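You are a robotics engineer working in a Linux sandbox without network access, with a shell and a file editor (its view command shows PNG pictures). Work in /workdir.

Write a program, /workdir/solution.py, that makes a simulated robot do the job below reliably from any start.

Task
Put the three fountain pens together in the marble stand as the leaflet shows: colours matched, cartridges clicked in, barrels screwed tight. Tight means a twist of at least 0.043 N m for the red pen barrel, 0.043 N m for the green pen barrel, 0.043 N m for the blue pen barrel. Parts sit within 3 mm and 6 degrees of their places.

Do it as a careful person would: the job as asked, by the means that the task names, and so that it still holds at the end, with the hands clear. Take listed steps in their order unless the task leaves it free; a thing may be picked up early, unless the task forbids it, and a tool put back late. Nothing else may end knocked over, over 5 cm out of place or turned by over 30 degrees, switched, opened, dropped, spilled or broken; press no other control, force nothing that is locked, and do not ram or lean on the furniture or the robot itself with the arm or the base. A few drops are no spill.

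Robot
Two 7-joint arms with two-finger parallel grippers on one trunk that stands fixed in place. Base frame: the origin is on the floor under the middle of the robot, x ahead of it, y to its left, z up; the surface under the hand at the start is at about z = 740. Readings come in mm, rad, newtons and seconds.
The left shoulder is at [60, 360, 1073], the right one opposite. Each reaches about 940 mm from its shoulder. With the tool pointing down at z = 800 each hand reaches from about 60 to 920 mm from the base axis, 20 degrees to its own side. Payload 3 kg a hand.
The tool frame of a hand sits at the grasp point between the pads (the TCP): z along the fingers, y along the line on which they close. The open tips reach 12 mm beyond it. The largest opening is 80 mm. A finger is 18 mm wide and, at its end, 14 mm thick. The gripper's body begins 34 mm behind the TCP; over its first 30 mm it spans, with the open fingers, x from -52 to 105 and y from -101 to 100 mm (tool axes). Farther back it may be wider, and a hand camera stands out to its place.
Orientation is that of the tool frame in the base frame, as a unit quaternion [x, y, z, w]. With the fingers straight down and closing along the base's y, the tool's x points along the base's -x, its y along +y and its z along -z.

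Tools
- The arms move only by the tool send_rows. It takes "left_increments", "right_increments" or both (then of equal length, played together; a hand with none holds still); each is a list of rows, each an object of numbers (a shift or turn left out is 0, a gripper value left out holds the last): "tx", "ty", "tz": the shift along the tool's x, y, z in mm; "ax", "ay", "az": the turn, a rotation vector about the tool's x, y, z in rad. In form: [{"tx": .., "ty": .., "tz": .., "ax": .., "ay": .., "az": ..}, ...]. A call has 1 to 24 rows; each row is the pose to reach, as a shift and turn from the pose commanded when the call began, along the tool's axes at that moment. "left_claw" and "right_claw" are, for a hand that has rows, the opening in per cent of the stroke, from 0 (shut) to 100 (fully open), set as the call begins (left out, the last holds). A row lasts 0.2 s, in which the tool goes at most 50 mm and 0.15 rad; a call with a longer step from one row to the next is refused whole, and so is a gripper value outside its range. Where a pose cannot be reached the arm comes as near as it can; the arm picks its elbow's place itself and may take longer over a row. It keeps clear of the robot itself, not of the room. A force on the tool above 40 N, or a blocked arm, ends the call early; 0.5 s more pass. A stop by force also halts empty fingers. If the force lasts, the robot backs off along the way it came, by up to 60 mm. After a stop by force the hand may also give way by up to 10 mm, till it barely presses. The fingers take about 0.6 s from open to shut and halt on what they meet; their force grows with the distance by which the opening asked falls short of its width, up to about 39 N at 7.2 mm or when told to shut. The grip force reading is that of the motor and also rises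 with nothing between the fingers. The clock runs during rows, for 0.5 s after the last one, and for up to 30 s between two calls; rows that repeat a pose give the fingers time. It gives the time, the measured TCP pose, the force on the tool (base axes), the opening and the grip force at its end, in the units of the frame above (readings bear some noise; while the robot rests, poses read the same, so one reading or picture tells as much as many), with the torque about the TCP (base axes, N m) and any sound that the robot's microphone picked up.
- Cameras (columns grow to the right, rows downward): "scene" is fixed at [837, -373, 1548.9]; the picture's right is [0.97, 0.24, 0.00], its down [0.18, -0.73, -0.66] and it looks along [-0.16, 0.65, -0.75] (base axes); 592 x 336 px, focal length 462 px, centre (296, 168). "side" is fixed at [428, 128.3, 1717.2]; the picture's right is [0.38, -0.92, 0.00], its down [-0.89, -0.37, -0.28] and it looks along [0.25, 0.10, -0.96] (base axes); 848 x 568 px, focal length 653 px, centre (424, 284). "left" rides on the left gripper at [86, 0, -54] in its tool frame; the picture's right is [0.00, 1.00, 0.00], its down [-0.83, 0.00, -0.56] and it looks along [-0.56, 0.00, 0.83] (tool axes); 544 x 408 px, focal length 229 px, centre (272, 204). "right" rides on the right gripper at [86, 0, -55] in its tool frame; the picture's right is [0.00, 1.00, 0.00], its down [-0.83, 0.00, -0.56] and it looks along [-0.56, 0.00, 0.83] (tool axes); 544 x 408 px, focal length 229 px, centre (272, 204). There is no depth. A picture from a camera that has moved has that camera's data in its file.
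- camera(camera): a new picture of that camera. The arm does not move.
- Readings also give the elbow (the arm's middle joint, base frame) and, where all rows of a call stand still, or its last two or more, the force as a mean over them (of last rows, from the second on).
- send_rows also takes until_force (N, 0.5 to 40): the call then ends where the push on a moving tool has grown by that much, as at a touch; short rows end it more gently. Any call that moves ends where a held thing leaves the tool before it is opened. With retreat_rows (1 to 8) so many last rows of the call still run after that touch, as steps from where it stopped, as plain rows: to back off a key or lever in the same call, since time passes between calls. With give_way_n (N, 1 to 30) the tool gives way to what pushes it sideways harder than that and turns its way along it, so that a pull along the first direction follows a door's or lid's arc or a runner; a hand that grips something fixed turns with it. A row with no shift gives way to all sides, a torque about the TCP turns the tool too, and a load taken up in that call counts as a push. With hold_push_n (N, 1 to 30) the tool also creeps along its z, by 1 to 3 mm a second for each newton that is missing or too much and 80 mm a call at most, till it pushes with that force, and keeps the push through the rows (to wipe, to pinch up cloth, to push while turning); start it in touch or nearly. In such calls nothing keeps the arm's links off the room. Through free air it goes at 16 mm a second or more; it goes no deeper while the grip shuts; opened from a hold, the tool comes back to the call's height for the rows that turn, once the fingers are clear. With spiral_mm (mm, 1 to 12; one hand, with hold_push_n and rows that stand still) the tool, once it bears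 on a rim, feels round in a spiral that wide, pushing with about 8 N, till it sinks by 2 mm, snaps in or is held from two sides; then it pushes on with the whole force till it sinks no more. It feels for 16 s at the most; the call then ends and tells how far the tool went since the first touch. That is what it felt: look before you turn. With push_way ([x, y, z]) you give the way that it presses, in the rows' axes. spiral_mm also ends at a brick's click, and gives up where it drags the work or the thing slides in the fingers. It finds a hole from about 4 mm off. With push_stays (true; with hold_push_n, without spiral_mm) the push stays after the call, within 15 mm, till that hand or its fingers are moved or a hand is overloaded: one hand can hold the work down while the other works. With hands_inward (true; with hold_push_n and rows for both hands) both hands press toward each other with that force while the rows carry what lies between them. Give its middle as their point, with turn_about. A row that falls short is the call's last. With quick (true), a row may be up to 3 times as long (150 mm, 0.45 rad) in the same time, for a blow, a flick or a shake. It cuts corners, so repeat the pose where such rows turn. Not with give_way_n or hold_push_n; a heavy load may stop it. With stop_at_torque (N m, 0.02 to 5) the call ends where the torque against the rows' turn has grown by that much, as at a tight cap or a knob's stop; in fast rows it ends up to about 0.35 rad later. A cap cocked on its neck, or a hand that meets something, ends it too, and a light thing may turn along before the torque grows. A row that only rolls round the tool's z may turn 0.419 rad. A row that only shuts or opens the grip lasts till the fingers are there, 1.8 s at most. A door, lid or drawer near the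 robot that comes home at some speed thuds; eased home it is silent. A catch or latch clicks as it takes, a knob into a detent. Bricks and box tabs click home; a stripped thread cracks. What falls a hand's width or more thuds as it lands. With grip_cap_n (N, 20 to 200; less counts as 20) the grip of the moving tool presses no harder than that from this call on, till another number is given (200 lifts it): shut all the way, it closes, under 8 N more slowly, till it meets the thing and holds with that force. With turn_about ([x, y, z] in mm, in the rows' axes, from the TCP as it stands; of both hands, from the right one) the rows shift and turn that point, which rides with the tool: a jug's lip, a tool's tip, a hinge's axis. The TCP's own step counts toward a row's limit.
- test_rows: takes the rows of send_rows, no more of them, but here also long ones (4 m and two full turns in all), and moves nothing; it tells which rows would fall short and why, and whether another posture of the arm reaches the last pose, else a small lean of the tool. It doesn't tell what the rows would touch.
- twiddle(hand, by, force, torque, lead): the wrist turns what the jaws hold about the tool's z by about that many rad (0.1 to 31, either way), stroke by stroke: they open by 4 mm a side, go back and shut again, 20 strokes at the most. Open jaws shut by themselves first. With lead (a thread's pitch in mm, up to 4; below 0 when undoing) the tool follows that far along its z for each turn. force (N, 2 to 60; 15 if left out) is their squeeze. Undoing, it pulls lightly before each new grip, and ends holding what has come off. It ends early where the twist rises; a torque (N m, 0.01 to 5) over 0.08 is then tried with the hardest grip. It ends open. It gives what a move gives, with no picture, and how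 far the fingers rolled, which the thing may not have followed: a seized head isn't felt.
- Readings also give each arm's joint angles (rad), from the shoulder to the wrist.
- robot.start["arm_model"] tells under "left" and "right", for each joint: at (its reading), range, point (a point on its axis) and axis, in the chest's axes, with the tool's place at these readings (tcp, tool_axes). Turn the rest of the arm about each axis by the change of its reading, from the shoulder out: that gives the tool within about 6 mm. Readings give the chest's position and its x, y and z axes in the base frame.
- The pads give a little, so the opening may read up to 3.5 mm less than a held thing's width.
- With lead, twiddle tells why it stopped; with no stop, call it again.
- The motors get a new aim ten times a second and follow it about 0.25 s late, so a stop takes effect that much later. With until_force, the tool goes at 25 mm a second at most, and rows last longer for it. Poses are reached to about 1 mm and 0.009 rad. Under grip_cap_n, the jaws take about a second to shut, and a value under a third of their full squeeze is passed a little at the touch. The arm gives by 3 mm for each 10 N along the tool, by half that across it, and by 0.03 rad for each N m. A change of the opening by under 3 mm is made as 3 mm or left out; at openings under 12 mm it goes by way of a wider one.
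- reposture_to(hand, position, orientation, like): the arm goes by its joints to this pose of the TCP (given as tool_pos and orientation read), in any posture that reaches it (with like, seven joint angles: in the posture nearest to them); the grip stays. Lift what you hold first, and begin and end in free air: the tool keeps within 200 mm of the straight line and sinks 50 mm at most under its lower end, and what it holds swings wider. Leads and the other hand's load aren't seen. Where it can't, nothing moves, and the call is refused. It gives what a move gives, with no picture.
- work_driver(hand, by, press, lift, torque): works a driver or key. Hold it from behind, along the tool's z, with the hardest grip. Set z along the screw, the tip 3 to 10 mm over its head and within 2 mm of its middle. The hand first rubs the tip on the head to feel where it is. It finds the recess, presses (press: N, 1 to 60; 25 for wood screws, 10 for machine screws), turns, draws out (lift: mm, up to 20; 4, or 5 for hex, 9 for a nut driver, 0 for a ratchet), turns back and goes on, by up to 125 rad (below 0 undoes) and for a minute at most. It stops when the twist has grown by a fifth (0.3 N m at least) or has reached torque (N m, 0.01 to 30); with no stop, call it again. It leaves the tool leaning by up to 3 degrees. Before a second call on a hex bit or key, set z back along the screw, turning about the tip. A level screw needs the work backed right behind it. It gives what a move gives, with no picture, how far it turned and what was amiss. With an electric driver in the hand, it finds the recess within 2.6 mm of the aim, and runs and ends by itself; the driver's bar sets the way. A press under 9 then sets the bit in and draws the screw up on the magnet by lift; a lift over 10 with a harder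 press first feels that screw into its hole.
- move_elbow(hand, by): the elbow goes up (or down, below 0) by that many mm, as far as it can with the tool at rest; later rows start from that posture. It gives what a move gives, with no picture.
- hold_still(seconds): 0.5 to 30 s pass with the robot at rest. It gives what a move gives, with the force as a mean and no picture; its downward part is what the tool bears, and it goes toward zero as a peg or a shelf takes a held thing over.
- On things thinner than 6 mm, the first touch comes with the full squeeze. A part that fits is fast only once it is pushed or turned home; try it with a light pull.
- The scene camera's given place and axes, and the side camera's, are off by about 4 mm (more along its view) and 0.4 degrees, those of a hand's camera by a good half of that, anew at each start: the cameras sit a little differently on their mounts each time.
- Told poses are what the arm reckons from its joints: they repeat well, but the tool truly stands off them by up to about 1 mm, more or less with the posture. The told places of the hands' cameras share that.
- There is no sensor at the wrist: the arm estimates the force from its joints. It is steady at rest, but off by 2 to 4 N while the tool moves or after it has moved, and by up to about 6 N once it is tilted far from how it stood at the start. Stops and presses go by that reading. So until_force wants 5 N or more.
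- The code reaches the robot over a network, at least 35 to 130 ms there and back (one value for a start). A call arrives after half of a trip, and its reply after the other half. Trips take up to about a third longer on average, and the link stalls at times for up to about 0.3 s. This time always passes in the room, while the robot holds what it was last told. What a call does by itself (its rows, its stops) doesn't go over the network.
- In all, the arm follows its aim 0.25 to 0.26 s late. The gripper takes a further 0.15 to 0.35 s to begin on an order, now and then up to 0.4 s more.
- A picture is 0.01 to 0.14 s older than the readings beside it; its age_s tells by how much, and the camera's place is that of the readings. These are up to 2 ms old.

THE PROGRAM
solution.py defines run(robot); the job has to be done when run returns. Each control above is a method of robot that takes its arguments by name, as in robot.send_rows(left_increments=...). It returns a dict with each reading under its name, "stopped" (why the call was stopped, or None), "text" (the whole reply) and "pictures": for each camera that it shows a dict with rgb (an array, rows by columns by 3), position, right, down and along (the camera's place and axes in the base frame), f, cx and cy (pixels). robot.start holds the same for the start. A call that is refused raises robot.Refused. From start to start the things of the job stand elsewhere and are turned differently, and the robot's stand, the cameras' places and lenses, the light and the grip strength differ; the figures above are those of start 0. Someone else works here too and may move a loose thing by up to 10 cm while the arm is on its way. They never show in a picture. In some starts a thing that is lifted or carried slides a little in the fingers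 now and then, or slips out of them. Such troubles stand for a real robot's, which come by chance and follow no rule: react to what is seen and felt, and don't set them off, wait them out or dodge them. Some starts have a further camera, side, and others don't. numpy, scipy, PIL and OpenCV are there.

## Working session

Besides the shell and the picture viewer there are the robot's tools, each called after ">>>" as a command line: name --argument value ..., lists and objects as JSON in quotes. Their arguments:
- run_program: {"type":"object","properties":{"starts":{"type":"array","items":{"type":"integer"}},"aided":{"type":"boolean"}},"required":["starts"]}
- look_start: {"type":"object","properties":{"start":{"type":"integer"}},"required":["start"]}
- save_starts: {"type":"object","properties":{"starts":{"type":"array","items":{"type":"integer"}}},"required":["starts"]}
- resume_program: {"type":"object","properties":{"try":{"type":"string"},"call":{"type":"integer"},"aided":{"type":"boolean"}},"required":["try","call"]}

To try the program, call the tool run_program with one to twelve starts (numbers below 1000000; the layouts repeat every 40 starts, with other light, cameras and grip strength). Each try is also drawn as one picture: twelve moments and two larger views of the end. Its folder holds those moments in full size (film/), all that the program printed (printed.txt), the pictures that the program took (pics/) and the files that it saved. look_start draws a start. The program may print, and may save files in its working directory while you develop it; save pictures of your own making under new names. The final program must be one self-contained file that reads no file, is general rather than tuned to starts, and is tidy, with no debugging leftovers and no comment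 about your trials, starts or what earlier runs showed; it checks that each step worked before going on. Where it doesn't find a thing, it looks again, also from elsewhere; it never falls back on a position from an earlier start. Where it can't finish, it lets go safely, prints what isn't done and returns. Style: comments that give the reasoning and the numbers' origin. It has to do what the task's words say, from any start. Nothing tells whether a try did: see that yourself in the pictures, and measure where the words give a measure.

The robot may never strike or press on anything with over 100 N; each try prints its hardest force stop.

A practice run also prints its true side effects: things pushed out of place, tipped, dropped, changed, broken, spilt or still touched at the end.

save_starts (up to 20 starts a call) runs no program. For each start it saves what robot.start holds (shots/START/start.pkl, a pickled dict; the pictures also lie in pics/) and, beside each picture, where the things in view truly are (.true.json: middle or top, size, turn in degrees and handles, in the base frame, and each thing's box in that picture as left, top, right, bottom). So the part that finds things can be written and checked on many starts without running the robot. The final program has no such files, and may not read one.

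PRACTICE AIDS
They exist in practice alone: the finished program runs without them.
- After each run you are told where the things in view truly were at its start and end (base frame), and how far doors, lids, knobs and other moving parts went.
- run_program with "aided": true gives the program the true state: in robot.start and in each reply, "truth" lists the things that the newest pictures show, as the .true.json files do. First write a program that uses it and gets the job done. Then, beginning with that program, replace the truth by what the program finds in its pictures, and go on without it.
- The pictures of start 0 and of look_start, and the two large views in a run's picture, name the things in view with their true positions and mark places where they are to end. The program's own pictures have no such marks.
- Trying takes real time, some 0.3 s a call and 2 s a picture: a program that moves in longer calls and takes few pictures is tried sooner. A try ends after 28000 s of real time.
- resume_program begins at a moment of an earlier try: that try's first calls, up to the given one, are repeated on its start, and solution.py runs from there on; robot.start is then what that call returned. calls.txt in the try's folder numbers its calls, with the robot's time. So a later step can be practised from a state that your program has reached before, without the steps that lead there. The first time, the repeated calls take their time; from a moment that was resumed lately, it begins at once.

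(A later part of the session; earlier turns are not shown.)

```bash
cd /workdir && cat src/e_scene.py
```

```text
# ---------------------------------------------------------------------------------------------
# Where things are

def leeway(thing, views):
    """A thing at rest may be anywhere on its support, but its height and tilt are known. Those
    of a fallen part are measured, which takes more than one view."""
    if thing.kind == 'stand':
        return np.array([9, 9, 1.0, 0.002, 0.002, 0.1])
    if thing.pivot:                 # in a pen, which has some play in its socket
        return np.array([0.5, 0.5, 1.5, 0.04, 0.04, FIXED])
    if thing.stands:
        return np.array([9, 9, 0.4, 0.01, 0.01, FIXED])
    if thing.fallen and not thing.examined and len(views) > 1:
        return np.array([5, 9, 9, 0.2, 0.1, FIXED])
    return np.array([0.7, 9, 9, 0.2, 0.01, FIXED])


def confirm(thing, views, doubt=np.inf):
    """The thing fitted to the views, or None if they don't show it about there. doubt is how far
    off its place is likely to be, where that is known. Its outline is never all in sight, but a
    wrong match covers less than half of it or is no match in colour."""
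    seen = fit(thing, np.minimum(leeway(thing, views), doubt), views)
    outlined = agreement(seen, views)
    if thing.kind == 'stand':       # one of its rings may be out of sight
        return seen if outlined > 0.45 else None
    # In a pen, little of the outline may show; but then its place is known, so the colour will do.
    needed = 0.25 if outlined > 0.45 else 0.6 if outlined > 0.33 or thing.pivot else np.inf
    return seen if likeness(seen, seen.place[None], views)[0] > needed else None


def find(poses, views, middle, span):
    """The things in one of these poses that the views show within span of middle, best first."""
    found = [confirm(guess, views) for guess in search(poses, views, middle, span)]
    return sorted(filter(None, found), key=lambda thing: -agreement(thing, views))


def find_held(part, views, margin):
    """A part in the fingers, fitted to the views where it is thought to be; and, if it has slid or
    swung in them, where it is now. A slight tilt about the pads looks much like a shift, so a tilt
    is believed only from 4 degrees on and a slide from 3.5, and only if two thirds of the outline
    agree, which is more than before by margin."""
    # The hand's own camera knows the plane between the pads, but its one view tells no distance.
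    # The other hand's views do, while the two arms may be 1 mm off each.
    across, aside = (3.0, 1.5) if len(views) > 1 else (1.0, 0.3)
    reaches = (12.0, 7.0, 4.0, 2.0, 2.0)
    in_place = fit(part, np.array([1.0, aside, 1.5, 0.005, 0.015, FIXED]), views, reaches)
    slides, guesses = np.array(list(itertools.product((-2 * across, 0, 2 * across), [0], range(-15, 16, 3)))), []
    for tilt in np.arange(-60, 61, 5) * DEGREE:
        swung = part.moved(np.array([0, 0, 0, 0, tilt, 0]))
        scores = likeness(swung, swung.carry(slides), views) - np.abs(slides).sum(1) / 250 - abs(tilt) / 5
        guesses.append((scores.max(), swung.put(swung.carry(slides[scores.argmax()]), swung.axes)))
    guesses = [part] + [guess for _, guess in sorted(guesses, key=lambda item: -item[0])[:4]]
    moved = max((fit(guess, np.array([across, aside, 6.0, 0.005, 0.15, FIXED]), views, reaches) for guess in guesses),
                key=lambda seen: agreement(seen, views))
    far = norm(moved.axis - part.axis) > 4 * DEGREE or norm(moved.at(part.pivot) - part.at(part.pivot)) > 3.5
    believed = far and agreement(moved, views) > max(agreement(in_place, views) + margin, 2 / 3)
    return in_place, moved if believed else None


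def right_way_round(cartridge, views):
    """A cartridge's colour looks the same from both ends. Its white neck is lighter than the shade
    that lies close beside it, even on a white table."""
    (low, _), _, (high, _) = PAINT['cartridge']

    def lightness(part):
        neck = part.carry(np.array([(0, y, low - s) for y in (0, -6, 6) for s in (2, 4, 6)]))
        dark = np.array([sample(view.tint['black'], view.project(neck)) for view in views])
        return dark[:, 3:].mean() - dark[:, :3].mean()

    return max(cartridge, cartridge.put(cartridge.at(low + high), cartridge.axes @ turn(np.pi * X)), key=lightness)


def stand_poses():
    return [Thing('stand', None, RING_HEIGHT * UP, turn(a * DEGREE * UP)) for a in range(0, 360, 4)]


def part_poses(name, has_fallen):
    kind, spins = name[0], np.arange(0, 360, 10) * DEGREE
    poses = [laid_out(*name, spin) for spin in (spins if kind == 'section' else [0.0])]
    if has_fallen:                  # onto the table, or onto the tray, rack or marble
        poses += [fallen(*name, support + RADIUS[kind], turn(spin * UP) @ X)
                  for support in (TABLE, TRAY_HEIGHT, RACK_HEIGHT) for spin in spins]
    if has_fallen and kind == 'barrel':     # it can stand on its open end
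        poses.append(fallen(*name, TABLE + HALF_LENGTH[kind], UP))
    return poses


class Scene:
    """What is known of the stand and the parts. A part's name is (kind, colour)."""

    def __init__(self):
        self.stand = None
        self.loose = {}             # name: Thing
        self.homes = {}             # name: the part as it was laid out
        self.handled = {}           # name: where it was last touched, so it may have fallen there
        self.seated = set()         # those that sit in their pens
        self.fast = set()           # those of them that need no more pushing or turning
        self.decoys = collections.defaultdict(list)     # name: places where it turned out not to be

    def seat(self, name):
        return seated(self.stand, *name)

    def things(self):
        return [self.stand, *self.loose.values(), *map(self.seat, self.seated)] if self.stand else []

    def done(self, name):
        return name in self.seated and name in self.fast

    def note(self, part):
        self.fast.discard(part.name)
        self.loose[part.name] = part
        # The arm's readings may be 1 mm off in height, which the stand's picture has shown.
        offset = self.stand.place[2] - RING_HEIGHT
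        if not part.fallen:
            part.place[2] = LAID_OUT[part.kind] + offset
            self.homes[part.name] = part
        elif part.place[2] < TABLE + RADIUS[part.kind] + 3:
            part.place[2] = TABLE + RADIUS[part.kind] + offset

    def disprove(self, part):
        self.decoys[part.name].append(part.place)
        self.loose.pop(part.name, None)
        if not part.fallen:
            self.homes.pop(part.name, None)

    def holders(self):
        """Balls for the tray (150 by 70) and the rack (150 by 90), in pieces: one under each home."""
        pieces = [np.zeros((0, 4))]
        for part in self.homes.values():
            if part.stands:         # the others of its kind tell which way the rack runs
                way = max((kin.place - part.place for kin in self.homes.values() if kin.kind == part.kind), key=norm)
                local = [(x, y, RACK_HEIGHT, 0) for x in range(-25, 26, 10) for y in range(-20, 21, 10)]
            else:
                way = part.axis
                local = [(x, y, TRAY_HEIGHT, 0) for x in range(-26, 45, 10) for y in range(-25, 26, 10)]
            peg = [(0, 0, RACK_HEIGHT + z, 4) for z in (5, 10, 15) if part.kind == 'barrel']
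            pieces.append(upright(level(part.place), bearing(way)).carry_balls(local + peg))
        return np.vstack(pieces)

    def balls(self, name):
        """Everything but the part of that name."""
        return np.vstack([thing.balls() for thing in self.things() if thing.name != name] + [self.holders()])

    def obstacles(self, part):
        """What a hand at this part has to keep clear of: not what the part stands in or lies on."""
        balls = self.balls(part.name)
        if part.stands:
            return balls[np.hypot(*(balls[:, :2] - part.place[:2]).T) > 6]
        balls = balls[balls[:, 2] + balls[:, 3] > part.place[2] - RADIUS[part.kind] + 3]
        # Of the slabs there are only the tops. Beside a fallen part, their sides matter too.
        return np.vstack([balls - [0, 0, depth, 0] for depth in ((0, 8, 16) if part.fallen else (0,))])

    def spots(self):
        return np.vstack([self.stand.balls()[:, :3], *(thing.place for thing in [*self.homes.values(), *self.things()])])

    def floor(self):
        """The height above which a hand may travel: 20 over the barrels or the tallest pen."""
        tops = [SEATED[kind] + HALF_LENGTH[kind] for kind, _ in self.seated]
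        return max(tops + [LAID_OUT['barrel'] + HALF_LENGTH['barrel']]) + 20

    def check_seat(self, name, views):
        """Whether the views show the part in its pen. One that has snagged above its seat is noted
        as loose, to be set in again."""
        seat = self.seat(name)
        seen = next(filter(None, (confirm(seat.shifted(lift * UP), views) for lift in (0, 6, 12, 18))), None)
        self.seated.discard(name)
        if seen and seen.place[2] - seat.place[2] < 4:
            self.loose.pop(name, None)
            self.seated.add(name)
        elif seen:
            seen.fallen = True
            self.note(seen)
        return bool(seen)

    def adopt(self, names, views, middle, span=560):
        """Looks for these parts, and returns the names of those it found. A stretch of a barrel or
        a ring can pass for a smaller part, so barrels come first and what is known is left out."""
        found = []
        for name in sorted(names, key=lambda name: -KINDS.index(name[0])):
            if name in self.handled and self.check_seat(name, views):
                found.append(name)
                continue
            others = [thing for thing in self.things() if thing.name != name]
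            rest = [view.without(name[1], others) for view in views]
            for part in find(part_poses(name, name in self.handled), rest, middle, span):
                if all(norm(part.place - place) > 15 for place in self.decoys[name]):
                    self.note(right_way_round(part, views) if part.fallen and name[0] == 'cartridge' else part)
                    found.append(name)
                    break
        return found


# ---------------------------------------------------------------------------------------------
# Choosing how to hold things

OPENING = 26.0                      # 5 mm of room on each side of the thickest part
SPINS = np.arange(0, 360, 15) * DEGREE
# A hand that leans outward reaches farther: its wrist lies 200 mm behind the TCP.
PITCHES = np.array([0, 12, 24, 36, 48, -12, -24, -36, -48]) * DEGREE
SIDEWAYS = 90 * DEGREE
STROKE_STEP = 7.5 * DEGREE
# Places for a grip from the side. The section's middle one is its thick step, between the tray's
# ribs; the low ones leave 3 mm between two hands' fingers, which are 18 wide.
MIDDLE_GRIP = {'section': 10.0, 'cartridge': 0.0, 'barrel': 5.0}
LOW_GRIP = {'section': -11.0, 'cartridge': -21.0, 'barrel': -25.0}


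def top_grip(kind, pitch):
    """Where the pads go for a grip over the upper end: on a cartridge high enough for the hand's
    body to pass over the pens, on a barrel below its taper, on a section as low as the socket's
    rim allows (2.5 above it, which is 5 above the section's middle)."""
    if kind == 'section':
        return 7.5 + (TIP - PAD) * np.cos(pitch) + 9 * abs(np.sin(pitch))
    return {'cartridge': 24.0, 'barrel': 25.0}[kind]


def opening_at(part, pose):
    """A hand that comes askew at a lying part has to open wider. Shutting turns the part straight."""
    return OPENING + 30 * abs(pose.axes[:, 1] @ part.axis)


def lean_cost(pitch):
    return abs(pitch) / (16 * DEGREE) + 0.5 * (pitch < 0)


def rate(scene, arm, part, poses, rise=None):
    """What each of these tool poses at the part costs; infinite if the arm can't get there, or
    straight up from there by rise (by default, till the part is above the floor)."""
    rise = scene.floor() - part.balls()[:, 2].min() + RADIUS[part.kind] if rise is None else rise
    costs = arm.postures(poses + [pose.shifted(rise * UP) for pose in poses])[1].reshape(2, -1).max(0)
    balls, body = scene.obstacles(part), corners(hand_boxes(OPENING)[4:])
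    for i in np.flatnonzero(np.isfinite(costs)):
        gap = min(clearance(poses[i], opening_at(part, poses[i]), balls), poses[i].carry(body)[..., 2].min() - TABLE - 10)
        costs[i] += max(12 - gap, 0) / 2 if gap > 2 else np.inf
    return costs


def best_seat(scene, arm, name, hold):
    """(cost, tool pose) of the best way to set a part that is held like this into its pen."""
    seat = scene.seat(name)
    poses = [upright(seat.place, spin) @ hold.inverse() for spin in SPINS]
    costs = rate(scene, arm, seat, poses)
    return costs.min(), poses[costs.argmin()]


def pitch_costs(scene, arm, name):
    return {pitch: best_seat(scene, arm, name, grasp(top_grip(name[0], pitch), pitch).inverse())[0]
            + lean_cost(pitch) for pitch in PITCHES}


def pick_options(part):
    """(cost, pitch, grasp) of the ways to take a part from above."""
    if part.stands:
        return [(0.0, pitch, grasp(top_grip(part.kind, pitch), pitch, spin))
                for pitch in PITCHES for spin in SPINS]
    ways = itertools.product((1, -1), range(-48, 49, 6), range(-15, 16, 5), [0], [0])
    if part.fallen:                 # other things may be near, so the hand also comes askew or off the middle
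        slides = [0] if part.kind == 'section' else [0, -20, 18]
        ways = itertools.product((1, -1), range(-48, 49, 8), (0, -8, 8), (0, -20, 20, -40, 40), slides)
    # The fingers' lowest corner just touches the table, or is 2 under a part that lies higher up.
    bottom = max(TABLE - 0.5, part.place[2] - RADIUS[part.kind] - 2)
    options = []
    for way, lean, roll, skew, slide in ways:
        pitch, spin = way * (SIDEWAYS + lean * DEGREE), (90 + 90 * way + roll) * DEGREE
        middle = Pose((MIDDLE_GRIP[part.kind] + slide) * UP, turn(skew * DEGREE * X))
        pose = part @ middle @ grasp(0, pitch, spin)
        short = bottom - pose.carry(corners(hand_boxes(opening_at(part, pose))[:4]))[..., 2].min()
        depth = PAD + max(short, 0) / abs(pose.axis[2])
        if depth < TIP - 2:
            cost = abs(lean) / 10 + abs(roll) / 6 + abs(skew) / 6 + abs(slide) / 6 + 2 * (way < 0) + (depth - PAD) / 2
            options.append((cost, pitch, middle @ grasp(0, pitch, spin, depth)))
    return options


def plan_fetch(scene, arms, part, tried):
    """Who picks the part, and with which grasp. The first arm is preferred, and so is a grasp
    unlike those that have been tried in vain."""
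    options = pick_options(part)
    seats = {arm: pitch_costs(scene, arm, part.name) for arm in arms}
    plans = []
    for picker in arms:
        costs = rate(scene, picker, part, [part @ way for _, _, way in options])
        for (cost, pitch, way), reach, setter in (
                (o, c, s) for o, c in zip(options, costs) for s in arms):
            if picker is setter and part.stands:
                cost += seats[setter][pitch]
            else:
                # Each change of hands is worth a long detour to avoid. A hand that leans toward
                # the nib leaves only the upper end to the other one, which takes two more.
                changes = 3 if picker is not setter else 2 if abs(pitch) < 105 * DEGREE else 4
                cost += min(seats[setter].values()) + 10 * (changes - 1)
            cost += 4 * sum(norm(way.axes - old.axes) < 0.4 for old in tried)
            plans.append((cost + reach + 5 * (setter is not arms[0]), picker, way))
    cost, picker, way = min(plans, key=lambda plan: plan[0], default=(np.inf, None, None))
    if np.isinf(cost):
        raise Trouble(f'no hand can bring the {part} to its socket')
    return picker, way


def plan_shove(scene, arms, part, seed):
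    """A part that has rolled against something leaves no room for a finger on that side, but it can
    be pushed along by one end. Returns the arm, its shut hand's pose behind the part, and the shift.
    Few of the hand's turns and leans fit between the things, so many are drawn by lot."""
    balls, body, half, ways = scene.obstacles(part), part.balls(), HALF_LENGTH[part.kind], []
    fingertips = corners(hand_boxes(0.0)[[0, 2]]).reshape(-1, 3)

    def cramped(place):             # the open fingers reach 27 to each side
        return max(32 - np.hypot(*(balls[:, :2] - place[:2]).T).min(), 0)

    for side, veer, spin, aside, *lean in np.random.default_rng(seed).uniform(-1, 1, (10000, 6)):
        end, lean = part.at(np.sign(side) * half), 35 * DEGREE * np.array([*lean, 0])
        ahead = turn(10 * DEGREE * veer * UP) @ unit(level(part.place - end))
        pose = Pose(end, turn(lean) @ turn(np.pi * spin * UP)) @ grasp(0, 0, depth=TIP)
        tips = pose.carry(fingertips) - end     # they go 4 behind the part and 1 over the ground
        pose = pose.shifted(14 * aside * np.cross(UP, ahead) - (4 + (tips @ ahead).max()) * ahead
                            + (1 - RADIUS[part.kind] - tips[:, 2].min()) * UP)
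        if clearance(pose, 0.0, body) < 3 or clearance(pose.shifted(18 * ahead), 0.0, body) > -2.5:
            continue
        gap, shifts = 5.0, []
        for length in range(0, 161, 10):
            gap = min(gap, clearance(pose.shifted(length * ahead), 0.0, balls))
            if gap < 1.5:
                break
            if length >= 30:
                after = part.place + (length - 10) * ahead
                shifts.append((cramped(after) + cramped(after + half * ahead) / 2 + length / 20 - gap, length))
        if shifts:
            cost, length = min(shifts)
            ways.append((cost + lean_cost(norm(lean)) + 3 * (side < 0), pose, length * ahead))  # rather not by the nib
    plans = []
    for arm in arms if ways else ():
        reach = arm.postures([pose.shifted(share * shift) for _, pose, shift in ways for share in (0, 1)])[1]
        plans += [(cost + more + 5 * (arm is not arms[0]), arm, pose, shift)
                  for (cost, pose, shift), more in zip(ways, reach.reshape(-1, 2).max(1))]
    cost, *plan = min(plans, key=lambda plan: plan[0], default=[np.inf])
    if np.isinf(cost):
        raise Trouble(f'no hand can get at the {part}')
    return plan


def plan_regrip(scene, arms, part):
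    """The arm and the grasp for taking hold of a part that stands in its pen."""
    ways = [(lean_cost(pitch), way) for _, pitch, way in pick_options(part)]
    plans = [(lean + cost + 5 * (arm is not arms[0]), arm, way) for arm in arms
             for (lean, way), cost in zip(ways, rate(scene, arm, part, [part @ way for _, way in ways]))]
    cost, arm, way = min(plans, key=lambda plan: plan[0])
    if np.isinf(cost):
        raise Trouble(f'no hand can reach the {part}')
    return arm, way


def within_reach(scene, arms, colour):
    """Whether a hand can set the pen's parts in, with some reach to spare for turning them."""
    return all(min(min(pitch_costs(scene, arm, (kind, colour)).values()) for arm in arms) < 3
               for kind in KINDS if (kind, colour) not in scene.fast)


def can_drag(scene):
    """A cartridge is in the way of a hand that would take hold of its socket."""
    return any(('cartridge', colour) not in scene.seated for colour in COLOURS)


def plan_drag(scene, arm):
    """The socket to pull the stand by, the grasp on it, and a shift of 40 toward the shoulder
    that keeps the stand clear of the other things. The nearest socket pulls it straight."""
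    sockets = [Thing('section', colour, level(scene.seat(('section', colour)).place) + (RIM_HEIGHT - 31) * UP, np.eye(3))
               for colour in COLOURS if ('cartridge', colour) not in scene.seated]
    socket = min(sockets, key=lambda socket: norm(socket.place - arm.shoulder))
    others = np.vstack([scene.holders(), *(part.balls() for part in scene.loose.values())])

    def hindrance(angle):
        moved = scene.stand.balls()[:, None, :2] - 40 * (turn(angle * UP) @ arm.outward(socket.place))[:2]
        return max(25 - np.linalg.norm(moved - others[:, :2], axis=2).min(), 0) + 5 * abs(angle)

    shift = -40 * turn(min(np.arange(-45, 46, 15) * DEGREE, key=hindrance) * UP) @ arm.outward(socket.place)
    return socket, plan_regrip(scene, [arm], socket)[1], shift


def plan_stroke(scene, arms, colour):
    """The arm and the grasps, in the barrel's axes, of one clockwise stroke about the pen. It is
    as long as reach and room allow, and as one call has rows for."""
    barrel, plans = scene.seat(('barrel', colour)), []
    for arm, pitch in itertools.product(arms, PITCHES):
        ring = [grasp(top_grip('barrel', pitch) - 1, pitch, -a) for a in np.arange(48) * STROKE_STEP]
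        costs = np.tile(rate(scene, arm, barrel, [barrel @ way for way in ring], rise=40), 2)
        for first, count in itertools.product(range(48), range(5, 22, 2)):
            cost = costs[first:first + count].mean() + lean_cost(pitch) + 60 / count
            plans.append((cost + 5 * (arm is not arms[0]), arm, (2 * ring)[first:first + count]))
    cost, arm, stroke = min(plans, key=lambda plan: plan[0])
    if np.isinf(cost):
        raise Trouble(f'no hand can turn the {barrel}')
    return arm, stroke


def drawn_back(pose, distance=60.0):
    return pose.shifted(-distance * pose.axis)


def facing_grasp(hold, along, pitch):
    """A grasp, in the held part's axes, that comes from the side away from the holding hand."""
    holder_pitch = hold.inverse().axis[0]
    return grasp(along, pitch, np.pi * ((holder_pitch > -0.01) == (pitch >= 0)))


def next_grasp(giver, grips):
    """The grasp for the first of the grips (along, pitch) that leaves 2 mm between the two hands."""
    grid = np.array(list(itertools.product(np.linspace(0, 1, 7), repeat=3)))
    points = np.vstack([low + grid * (high - low) for low, high in hand_boxes(giver.opening)])
    balls = np.column_stack([points, np.zeros(len(points))])
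    for grip in grips:
        way = facing_grasp(giver.hold, *grip)
        if clearance(giver.hold @ way, OPENING, balls) > 2:
            return way
    raise Trouble(f'there is no room for a second hand on the {giver.hold}')


def plan_meeting(scene, giver, taker, way):
    """The giver's pose for a hand-over: the part upright over the kit, so that nothing can fall
    off the table, and each hand on its own side. Where the giver is already will do best."""
    height = scene.floor() + 140    # a camera hangs 115 below a hand that points sideways
    flipped = giver.hold.inverse().axis[0] <= -0.01
    kit, poses, costs = Hull(scene.spots()), [], []
    for x, y, yaw in itertools.product(range(440, 881, 40), range(-480, 481, 40), (0, -20, 20, -40, 40)):
        off = kit.excess(np.array([x, y, 0]))
        if off < 60:
            spin = (yaw - 90 * giver.side + 180 * flipped) * DEGREE
            pose = giver.above(upright([x, y, height], spin) @ giver.hold.inverse(), scene.floor())
            stays = norm(pose.place - giver.aim.place) < 15 and norm(pose.axes - giver.aim.axes) < 0.2
            poses.append(giver.aim if stays else pose)
            costs.append(max(off + 40, 0) / 15 + abs(yaw) / 20 - 8 * stays)
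    takes = [pose @ giver.hold @ way for pose in poses]
    over = [pose @ giver.hold @ facing_grasp(giver.hold, 30.0, 0.0) for pose in poses]
    costs = np.array(costs) + np.minimum(giver.postures(over)[1], 5)
    for arm, places in ((giver, poses), (taker, takes)):
        costs += np.maximum(arm.postures(places)[1], arm.postures([drawn_back(p) for p in places])[1])
    if np.isinf(costs.min()):
        raise Trouble('the hands cannot meet')
    return poses[costs.argmin()]
```

```bash
cd /workdir && cat src/f_job.py
```

```text
# ---------------------------------------------------------------------------------------------
# The job

# Views as (yaw, set back toward the shoulder, height over the floor). The wide ones take in the
# whole kit. The near ones roll the hand a long way, which tells its camera's error from the place
# of what it sees.
WIDE_VIEWS = ((0, 170, 170), (55, 120, 130), (-55, 120, 130))
NEAR_VIEWS = ((-70, 30, 25), (0, 30, 10), (70, 30, 25))
CLICK_PUSH = (12, 22, 30)           # push fits take 30 N at most
# The section is loose in its socket. Pressed on the rim with 15 N or more, it is held by friction
# with a twist of about 0.08 N m: enough for the barrel's stop, and well above the 0.043 asked for.
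SCREW_PUSH = 19
# Beside its seat a part can snag 16, 5 and 9 above it; resting nearer than this, it is in.
SEAT_TOLERANCE = {'section': 9.0, 'cartridge': 4.0, 'barrel': 6.0}
# Where to try next after a snag, toward the hand's camera and across. A cartridge's neck finds its
# hole from 1.5 off, and it is along the line of sight that the camera errs.
NUDGES = np.array([(0, 0, 0), (2, 0, 0), (-2, 0, 0), (4, 0, 0), (-4, 0, 0), (0, 2, 0), (0, -2, 0)])
PATIENCE, SETBACK = 90, 6           # steps that are spent on one part; a setback counts as six
PARTS = list(itertools.product(KINDS, COLOURS))


class Job:
    def __init__(self, robot):
        self.robot = robot
        self.steps = collections.Counter()      # part's name: steps spent on it
        self.arms = [Arm(robot, 'left'), Arm(robot, 'right')]     # the one at work comes first
        self.scene = Scene()
        self.tried = collections.defaultdict(list)      # part's name: grasps that did not get it
        self.slides = collections.Counter()     # part's name: how often it seemed to have slid
        self.setbacks = 0           # how many steps in a row have failed
        self.unscrewed = {}         # barrel's name: its height before it was first turned
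        # The robot's own shoulders are 120 thick, and its hands start in free air.
        self.free = [p for arm in self.arms for p in (arm.shoulder + 60 * arm.side * Y, arm.pose.place)]
        self.mark_room()

    def mark_room(self, *places):
        for arm in self.arms:
            arm.room = Hull(self.free + list(places))

    def other(self, arm):
        return self.arms[arm is self.arms[0]]

    def holder(self):
        return next((arm for arm in self.arms if arm.hold), None)

    def park(self, arm):
        """Draws the hand back toward its shoulder, as far out to its side as the room allows."""
        homes = [upright([450 - 50 * i, (300 - 70 * i) * arm.side, TABLE + 340]) @ grasp(0, 0) for i in range(3)]
        if all(norm(arm.pose.place - home.place) > 10 for home in homes):
            arm.travel(homes[np.argmin(arm.postures(homes)[1] + [0, 1, 2])], self.scene.floor())

    def employ(self, arm):
        self.park(self.other(arm))
        self.arms = [arm, self.other(arm)]

    def prepare(self, arm):
        """Makes the arm ready for fine work."""
        self.employ(arm)
        if not arm.calibrated:
            self.calibrate(arm)

    # Looking

    def look_at(self, arm, place, yaw, back, rise):
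        outward, floor = arm.outward(place), self.scene.floor()
        radius = min((place - arm.shoulder) @ outward - back, 730)      # an easy reach
        spot = upright(level(arm.shoulder) + radius * outward, bearing(outward) + yaw * DEGREE)
        spot = arm.above(spot @ grasp(0, 0), floor + rise)
        spots = [spot.shifted(30 * i * unit(level(arm.room.middle - spot.place))) for i in range(12)]
        arm.travel(spots[np.argmin(arm.postures(spots)[1] + np.arange(12))], floor)
        return arm.look()

    def watcher(self, place):
        """A hand that holds a part looks for itself, so that the part stays over the table. Else a
        calibrated one gets a head start, and the left one, as the kit lies to the stand's left."""
        return self.holder() or min(
            self.arms, key=lambda arm: norm(place - arm.shoulder) - 200 * arm.calibrated - 50 * arm.side)

    def look_around(self, place):
        self.employ(self.watcher(place))
        return [self.look_at(self.arms[0], place, *view) for view in WIDE_VIEWS]

    def places_round(self, place, distance):
        outward = unit(level(place))
        return [place] + [place + distance * turn(a * DEGREE * UP) @ outward for a in (-90, 90, 180, 0)]

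    def guess_stand(self):
        """Where to begin looking. A drawing on the leaflet may pass for the stand in one of the
        start's pictures, but not at the same place in several."""
        found = []
        for picture in self.robot.start['pictures'].values():
            found += find(stand_poses(), [View(picture, camera_pose(picture), np.zeros(6))], 750 * X, 650)[:1]
        if not found:               # then between the hands, at an easy reach
            return 700 * unit(level(self.arms[0].pose.place + self.arms[1].pose.place))
        best = max(found, key=lambda a: sum(norm(a.place - b.place) < 30 for b in found))
        self.mark_room(best.place)
        return best.place

    def find_stand(self, guess):
        for place in self.places_round(guess, 250):
            views = self.look_around(place)
            for self.scene.stand in find(stand_poses(), views, place, 400)[:1]:
                self.mark_room(*self.scene.spots())
                return views
        raise Trouble('the stand is nowhere to be seen')

    def calibrate(self, arm):
        """Fits the camera's mount to near views of the stand, and returns the views."""
        stand = self.scene.stand
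        views = [self.look_at(arm, stand.place, *view) for view in NEAR_VIEWS]
        if agreement(fit(stand, leeway(stand, views), views, pads=arm.pads), views) < 0.45:
            arm.pads.guess_mount()
            raise Trouble('the stand is not where it was')
        arm.calibrated = True
        return views

    def survey(self):
        """Finds the stand and the loose parts afresh."""
        scene = self.scene
        views = self.find_stand(scene.stand.place if scene.stand else self.guess_stand())
        if not self.arms[0].calibrated:
            views += self.calibrate(self.arms[0])
        scene.stand = confirm(scene.stand, views) or scene.stand
        held = [arm.hold.name for arm in self.arms if arm.hold]
        scene.adopt([name for name in PARTS if name not in scene.seated and name not in held], views, scene.stand.place)
        self.mark_room(*scene.spots())

    def look_closely(self, name, place, span):
        """Whether near views show the part within span of the place."""
        self.prepare(self.watcher(place))
        views = [self.look_at(self.arms[0], place, *view) for view in NEAR_VIEWS]
        found = self.scene.adopt([name], views, place, span)
        if found and name in self.scene.loose:
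            self.scene.loose[name].examined = True
        return bool(found)

    def examine(self, part):
        """From afar, it is not certain which way round a part lies, nor that it is one."""
        if not self.look_closely(part.name, part.place, 40):
            self.scene.disprove(part)
            raise Trouble(f'what looked like the {part} is something else')

    def seek(self, name):
        """Looks for a missing part where it was last touched or where others like it are: first
        closely, then from farther off and from all sides."""
        scene = self.scene
        kin = [part.place for part in scene.homes.values() if part.stands == (name[0] != 'section')]
        middle = scene.handled.get(name, np.mean(kin or [scene.stand.place], axis=0))
        if not self.look_closely(name, middle, 200) and not any(
                scene.adopt([name], self.look_around(place), place) for place in self.places_round(middle, 220)):
            scene.decoys[name].clear()      # one of them may have been the part after all
            raise Trouble(f'the {name[1]} {name[0]} is nowhere to be seen')
        self.mark_room(*scene.spots())

    def check_stand(self, view):
        """Follows the stand's small shifts. The pens may hide two of its three rings."""
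        seen = fit(self.scene.stand, leeway(self.scene.stand, [view]), [view])
        if agreement(seen, [view]) < 0.25:
            raise Trouble('the stand is not where it was')
        self.scene.stand = seen

    def take_up(self, arm, part):
        """Notes the part as held. The pads centre it between them, and it may tilt about them."""
        hold = arm.pose.inverse() @ part
        axis, pivot = unit(hold.axis * [1, 0, 1]), hold.local(PAD * UP)[2]
        arm.hold = hold.put(hold.at(pivot) * [1, 0, 1] - pivot * axis, frame(axis, np.cross(Y, axis)))
        arm.hold.sunk, arm.hold.pivot, arm.clicked = 0.0, pivot, False
        self.scene.loose.pop(part.name, None)

    def margin(self):
        """How much better a held part must match elsewhere before it counts as having slid. Its end
        makes up a tenth of its outline; after a setback, less of a sign will do."""
        return 0.0 if self.setbacks else 0.1

    # Handling

    def approach(self, arm, part, way, relook):
        """Brings the open hand to its grasp on the part. relook takes a view and returns the part
        as it is now; it is asked from the floor's height and again from just above the part."""
        floor = self.scene.floor()
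        self.prepare(arm)
        goal = part @ way
        arm.grip(opening_at(part, goal))
        arm.travel(arm.above(drawn_back(goal), floor), floor)
        part = relook(arm.look())
        top = (part.balls()[:, 2] + part.balls()[:, 3]).max()
        if arm.feel(*[(arm.above(part @ way, height), ROW_SHIFT) for height in (floor, top + 8)]) > 4:
            raise Trouble(f'something is in the way of the {arm} above the {part}')
        part = relook(arm.look())
        if arm.feel((arm.above(part @ way, top + 6), 10), (part @ way, 10)) > 4:
            raise Trouble(f'something is in the way of the {arm} at the {part}')
        return part

    def approach_pen(self, arm, part, way):
        """The same for something that stands in the stand."""
        inside = self.scene.stand.inverse() @ part

        def relook(view):
            self.check_stand(view)
            return part.put((self.scene.stand @ inside).place, part.axes)

        return self.approach(arm, part, way, relook)

    def shut_on(self, arm, part):
        arm.grip(0)
        if arm.stopped or not EMPTY < arm.opening < 2 * RADIUS[part.kind] + 3:
            width = arm.opening
            arm.grip(max(width + 10, OPENING))
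            raise Trouble(f'the {arm} shut to {width} mm, not on the {part}')

    def rise(self, arm, step=ROW_SHIFT):
        arm.move(arm.above(arm.aim, self.scene.floor()), step)

    def pull_stand(self):
        """Draws the stand nearer by one of its sockets."""
        arm = min(self.arms, key=lambda arm: norm(self.scene.stand.place - arm.shoulder))
        socket, way, shift = plan_drag(self.scene, arm)
        self.shut_on(arm, self.approach_pen(arm, socket, way))
        arm.move(arm.aim.shifted(shift), step=4)
        arm.grip(OPENING)
        self.rise(arm)
        self.survey()

    def shove(self, part):
        """Pushes a fallen part out of a tight place with the fingertips. Then it is sought afresh."""
        arm, pose, shift = plan_shove(self.scene, self.arms, part, self.steps[part.name])
        floor = self.scene.floor()
        self.prepare(arm)
        arm.grip(0)
        arm.travel(arm.above(pose, floor), floor)
        if arm.feel((pose.shifted(30 * UP), ROW_SHIFT), (pose, 3)) > 4:
            raise Trouble(f'something is in the way of the {arm} behind the {part}')
        arm.feel((pose.shifted(shift), 4))
        self.scene.handled[part.name] = self.scene.loose.pop(part.name).place + shift
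        self.rise(arm)

    def pick(self, name):
        scene, views = self.scene, []

        def relook(view):
            # From just above, a part's ends hardly show, so that view alone tells little of its
            # distance. It is held against the first one and the survey, which is good to 2.
            views.append(view)
            noted = scene.loose[name]
            seen = confirm(noted, views, 2.0)
            if not seen or likeness(seen, seen.place[None], [view])[0] < 0.25:
                noted.examined = False
                if len(self.tried[name]) > 1:       # from the first side, another may just have hidden it
                    scene.disprove(noted)
                raise Trouble(f'the {noted} is not where it was')
            scene.note(seen)
            return seen

        part = scene.loose[name]
        try:
            arm, way = plan_fetch(scene, self.arms, part, self.tried[name])
        except Trouble:
            if part.stands or not part.fallen:
                raise
            return self.shove(part)
        self.tried[name].append(way)
        part = self.approach(arm, part, way, relook)
        scene.handled[name] = part.place
        self.shut_on(arm, part)
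        self.take_up(arm, part)
        self.rise(arm, step=20)
        self.tried[name].clear()

    def hand_over(self, giver, grips):
        """The other hand takes the part by the first of the grips that has room. It first looks
        from two distances, which shows how the part sits far better than the giver's camera can."""
        taker, floor = self.other(giver), self.scene.floor()
        way = next_grasp(giver, grips)
        meeting = plan_meeting(self.scene, giver, taker, way)
        if meeting is not giver.aim:
            self.park(taker)
            giver.travel(meeting, floor)
        part = giver.pose @ giver.hold
        goal = part @ way
        start = drawn_back(goal)
        taker.grip(OPENING)
        if norm(taker.pose.place - part.place) < 150:   # its fingers must go round the part
            taker.move(taker.aim.shifted(max(start.place[2] - taker.aim.place[2], 0) * UP))
            taker.travel(start, floor, back=0.0)
        else:
            taker.travel(start, floor)
        views = [taker.look()]
        taker.move(drawn_back(start))
        _, slid = find_held(part, views + [taker.look()], self.margin())
        if slid:
            return self.take_up(giver, slid)        # the next step plans anew
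        try:
            if taker.feel((start, ROW_SHIFT), (goal, 10)) > 3:
                raise Trouble(f'the hands met before the {taker} was at the {part}')
            self.shut_on(taker, part)
        except Trouble:
            taker.move(start)
            raise
        self.take_up(taker, part)
        giver.hold = None
        giver.grip(OPENING)
        giver.move(drawn_back(giver.aim))

    def carry_on(self, holder):
        """Sets the held part in if it is held right for that, or else lets it change hands. A
        section lies flat and is picked up where the fingers that set it in have to go, so it
        goes to the other hand and back."""
        scene, hold = self.scene, holder.hold
        kind, pitch = hold.kind, np.arccos(np.clip(-hold.axis[2], -1, 1))
        if pitch < 55 * DEGREE and abs(hold.pivot - top_grip(kind, pitch)) < 6:
            cost, goal = best_seat(scene, holder, hold.name, hold)
            if np.isfinite(cost):
                return self.insert(holder, goal)
        choices = [(cost + 5 * (arm is not self.arms[0]), arm, pitch) for arm in self.arms
                   for pitch, cost in pitch_costs(scene, arm, hold.name).items()]
        cost, setter, pitch = min(choices, key=lambda choice: choice[0])
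        if np.isinf(cost):
            raise Trouble(f'no hand can reach the socket for the {hold}')
        top = [(top_grip(kind, pitch) + more, pitch) for more in (0, 2)]
        end = [(HALF_LENGTH[kind] + more, 0.0) for more in (-1, 1, 3)]
        middle = [(MIDDLE_GRIP[kind] + more, SIDEWAYS) for more in (0, 2, 4)]
        low = [(LOW_GRIP[kind] - more, SIDEWAYS) for more in (0, 2, 4)]
        self.hand_over(holder, low + middle + end if holder is setter else top + end + middle + low)

    def mouth(self, name, view):
        """The middle of the opening or tip that the part has to go into or over."""
        kind, colour = name
        if kind == 'section':
            return self.scene.seat(name).at(RIM_HEIGHT - SEATED[kind])
        below = self.scene.seat((KINDS[KINDS.index(kind) - 1], colour))
        seen = confirm(below, [view]) or below
        tip = seen.at(HALF_LENGTH[below.kind])
        return level(tip) + below.at(HALF_LENGTH[below.kind])[2] * UP

    def insert(self, arm, goal):
        """Lowers the held part till it rests in its pen, clicks a cartridge home and lets go."""
        scene, name, floor = self.scene, arm.hold.name, self.scene.floor()
        half = HALF_LENGTH[name[0]]
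        self.prepare(arm)
        spin = bearing((goal @ arm.hold).axes[:, 0])

        def tool_at(foot):
            return upright(foot + half * UP, spin) @ hold.inverse()

        def short():
            return (arm.pose @ hold).at(-half)[2] - foot[2]

        arm.travel(arm.above(goal, floor), floor)
        for near in (False, True):
            view = arm.look()
            seen, slid = find_held(arm.pose @ arm.hold, [view], self.margin())
            if agreement(slid or seen, [view]) < 0.25:
                raise Trouble(f'the {seen} does not show in the {arm}')
            if slid and self.slides[name] < 3:      # by then it is the picture that is at fault
                self.slides[name] += 1
                return self.take_up(arm, slid)      # the next step plans anew
            hold = arm.pose.inverse() @ seen
            self.check_stand(view)
            mouth = self.mouth(name, view)
            if not near:
                start = tool_at(mouth + 8 * UP)
                if arm.feel((arm.above(start, floor), ROW_SHIFT), (start, ROW_SHIFT)) > 4:
                    raise Trouble(f'something is in the way of the {hold}')
        foot = scene.seat(name).at(-half)
        entry = min(mouth[2] - foot[2] - 4, 24.0)
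        for nudge in upright(np.zeros(3), bearing(arm.aim.axes[:, 0])).carry(NUDGES):
            # A stop takes 0.25 s to act, so it goes at 10 mm a second or less where a touch is likely.
            legs = ((mouth + 4 * UP, 4), (mouth - 3 * UP, 2), (foot + entry * UP, 5), (foot - 7 * UP, 2))
            arm.feel(*[(tool_at(place + nudge), step) for place, step in legs])
            if not arm.stopped and short() < -3:
                raise Trouble(f'the {hold} found nothing to rest on')
            # Only a barrel is worth feeling round with. Under a cartridge, the pen just tilts along.
            if name[0] == 'barrel' and short() > 3:
                arm.push([arm.aim] * 2, TOUCH, spiral_mm=3)
            if short() < SEAT_TOLERANCE[name[0]]:
                break
            arm.move(arm.aim.shifted((mouth[2] + 4 - foot[2] - short()) * UP), step=10)
        else:
            raise Trouble(f'the {hold} does not go in')
        arm.hold = None
        scene.seated.add(name)
        if name[0] == 'cartridge':
            self.click(arm, name)
        self.let_go(arm, name)

    def click(self, arm, name):
        """Pushes the cartridge in the fingers down, harder each time, till the click is heard."""
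        spot = arm.pose.place
        for force in CLICK_PUSH:
            if not arm.clicked:
                # The arm sags outward under load, so each push steers the hand back over the spot.
                arm.push([arm.aim.shifted(level(spot - arm.pose.place))] * 7, force)
        if not arm.clicked and not arm.stopped:     # the reading may be 6 N too high
            arm.follow([arm.aim.shifted(-6 * GIVE * UP)] * 4)
        arm.ease()
        if arm.clicked:
            self.scene.fast.add(name)

    def let_go(self, arm, name):
        """Opens, makes sure that the part stays in its pen, and rises. Returns the view of it."""
        scene = self.scene
        arm.grip(OPENING)
        view = arm.look()
        scene.check_seat(name, [view])
        self.rise(arm)
        if name not in scene.seated:
            raise Trouble(f'the {name[1]} {name[0]} does not sit in its pen')
        if name[0] == 'cartridge' and name not in scene.fast:
            raise Trouble(f'the {name[1]} cartridge has not clicked')
        return view

    def press(self, name):
        """Takes hold of a cartridge that stands in its section, and clicks it home."""
        cartridge = self.scene.seat(name)
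        arm, way = plan_regrip(self.scene, self.arms, cartridge)
        self.shut_on(arm, self.approach_pen(arm, cartridge, way))
        arm.clicked = False
        self.click(arm, name)
        self.let_go(arm, name)

    def barrel_height(self, name, view):
        """Good to 0.25 between views from one place, as a pen that is let go stands upright."""
        halfway = self.scene.seat(name).shifted(-THREAD_TURNS * THREAD_PITCH / 2 * UP)
        return fit(halfway, np.array([0.3, 0.3, 6.0, 0.005, 0.005, FIXED]), [view]).place[2]

    def screw(self, name):
        """Turns the barrel down in strokes, and on by more than a turn. The push keeps the section
        from turning along till the barrel is at its stop; after that both slip in the socket, so
        nothing can strip."""
        scene = self.scene
        arm, stroke = plan_stroke(scene, self.arms, name[1])
        barrel = self.approach_pen(arm, scene.seat(name), stroke[0])
        poses = [barrel @ way for way in stroke]
        upright_hand = abs(stroke[0].axis[2]) > 0.999       # then a row may turn twice as far
        (joints,), _ = arm.postures(poses[:1])
        sag, turned = np.zeros(3), 0.0
        before = self.unscrewed.setdefault(name, self.barrel_height(name, arm.look()))
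        while turned < (THREAD_TURNS + 1.3) * 2 * np.pi:
            self.shut_on(arm, barrel)
            rows = [pose.shifted(-sag) for pose in poses[:1] * 3 + poses[::1 + upright_hand]]
            went = arm.push(rows, SCREW_PUSH)
            reached = int(np.argmin([norm(pose.axes - arm.pose.axes) for pose in poses]))
            sag += 0.7 * level(arm.pose.place - poses[reached].place)   # under load, outward
            arm.ease()
            arm.grip(OPENING)
            if not went or reached < 3:
                raise Trouble(f'the {arm} could not turn the {barrel}')
            turned += reached * STROKE_STEP
            if not upright_hand:
                arm.follow(poses[reached::-1])
            arm.reposture(poses[0], joints)     # by its joints, as rolling the hand drifts the elbow
        sunk = before - self.barrel_height(name, self.let_go(arm, name))
        if sunk < (THREAD_TURNS - 1) * THREAD_PITCH:
            raise Trouble(f'the {barrel} has gone down its thread by only {sunk:.1f} mm')
        scene.fast.add(name)

    def put_down(self, arm):
        """Lowers the held part onto the clearest spot among the kit, and lets go."""
        scene, floor = self.scene, self.scene.floor()
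        self.employ(arm)
        kit, balls = Hull(scene.spots()), scene.balls(arm.hold.name)
        spots = [kit.middle + [x, y, 0] for x, y in itertools.product(range(-250, 251, 25), repeat=2)]
        poses = [arm.above(upright(spot, bearing(arm.outward(spot)) + yaw * DEGREE) @ grasp(0, 0), TABLE)
                 for spot in spots if kit.excess(spot) < 20 for yaw in (0, -60, 60)]
        gaps = [clearance(pose, OPENING, balls) + np.hypot(*(balls[:, :2] - pose.place[:2]).T).min() for pose in poses]
        goal = poses[np.argmin(5 * arm.postures(poses)[1] - gaps)]
        arm.travel(arm.above(goal, floor), floor)
        arm.feel((goal.shifted(20 * UP), 10), (goal.shifted(-20 * UP), 2))
        arm.hold = None
        arm.grip(OPENING)
        self.rise(arm)

    # Keeping at it

    def next_part(self):
        """The first part, in the leaflet's order, that is neither done nor given up. The far pen
        comes first: a hand that leans out to it passes low over the nearer ones. Once half the
        patience for a part is used up, the others go first, which may clear the way to it."""
        scene = self.scene
        colours = sorted(COLOURS, key=lambda c: -norm(scene.seat(('section', c)).place - self.arms[0].shoulder))
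        due = [(kind, colour) for (step, kind), colour in itertools.product(enumerate(KINDS), colours)
               if all(scene.done((earlier, colour)) for earlier in KINDS[:step])
               and not scene.done((kind, colour)) and self.steps[kind, colour] < PATIENCE]
        return min(due, key=lambda name: self.steps[name] > PATIENCE / 2, default=None)

    def advance(self, name):
        """Takes the next step with this part, whatever state it is in."""
        scene, holder, part = self.scene, self.holder(), self.scene.loose.get(name)
        unseen = [other for other in PARTS if other not in scene.homes and not self.steps[other]]
        if holder and (self.steps[name] > PATIENCE or self.setbacks >= 3):
            self.put_down(holder)   # for good, or to take it up afresh
        elif holder:
            self.carry_on(holder)
        elif name in scene.seated and name[0] == 'section':
            scene.fast.add(name)
        elif not part and name not in scene.seated:
            self.seek(name)
        elif unseen:                # a hand can't keep clear of what it hasn't seen
            self.steps[unseen[0]] += 1
            self.seek(unseen[0])
        elif not within_reach(scene, self.arms, name[1]) and can_drag(scene):
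            self.pull_stand()
        elif part and not part.examined and (self.setbacks or not part.stands):
            self.examine(part)
        elif part:
            self.pick(name)
        elif name[0] == 'cartridge':
            self.press(name)
        else:
            self.screw(name)

    def withdraw(self, *moves):
        """Brings both hands into free air, and makes these moves with each, as far as it can."""
        for arm in self.arms:
            try:
                arm.grip(0 if arm.hold else max(arm.opening, OPENING))
                for move in (self.rise, *moves):
                    move(arm)
            except (Trouble, self.robot.Refused) as trouble:
                print(trouble)

    def work(self):
        """Takes one step after another. After a setback it looks at everything afresh, since a
        thing may have fallen or been moved; with a part in the hand, it first just tries again."""
        name, unsure = None, True
        while self.steps[name] < PATIENCE + 3 * SETBACK:    # the last ones are for letting go
            holder = self.holder()
            try:
                if unsure:
                    self.survey()
                name = holder.hold.name if holder else self.next_part()
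                if name is None:
                    break
                self.steps[name] += 1
                self.advance(name)
                self.setbacks, unsure = 0, False
            except (Trouble, self.robot.Refused) as trouble:
                print(trouble)
                self.withdraw()
                self.steps[name] += SETBACK
                self.setbacks += 1
                unsure = self.setbacks == 2 or not self.holder()
            if holder:
                self.scene.handled[name] = holder.pose.place
        self.withdraw(self.park)


def run(robot):
    job = Job(robot)
    job.work()
    missing = [f'{colour} {kind}' for kind, colour in PARTS if not job.scene.done((kind, colour))]
    print('not done: ' + ', '.join(missing) if missing else 'all three pens are put together')
```

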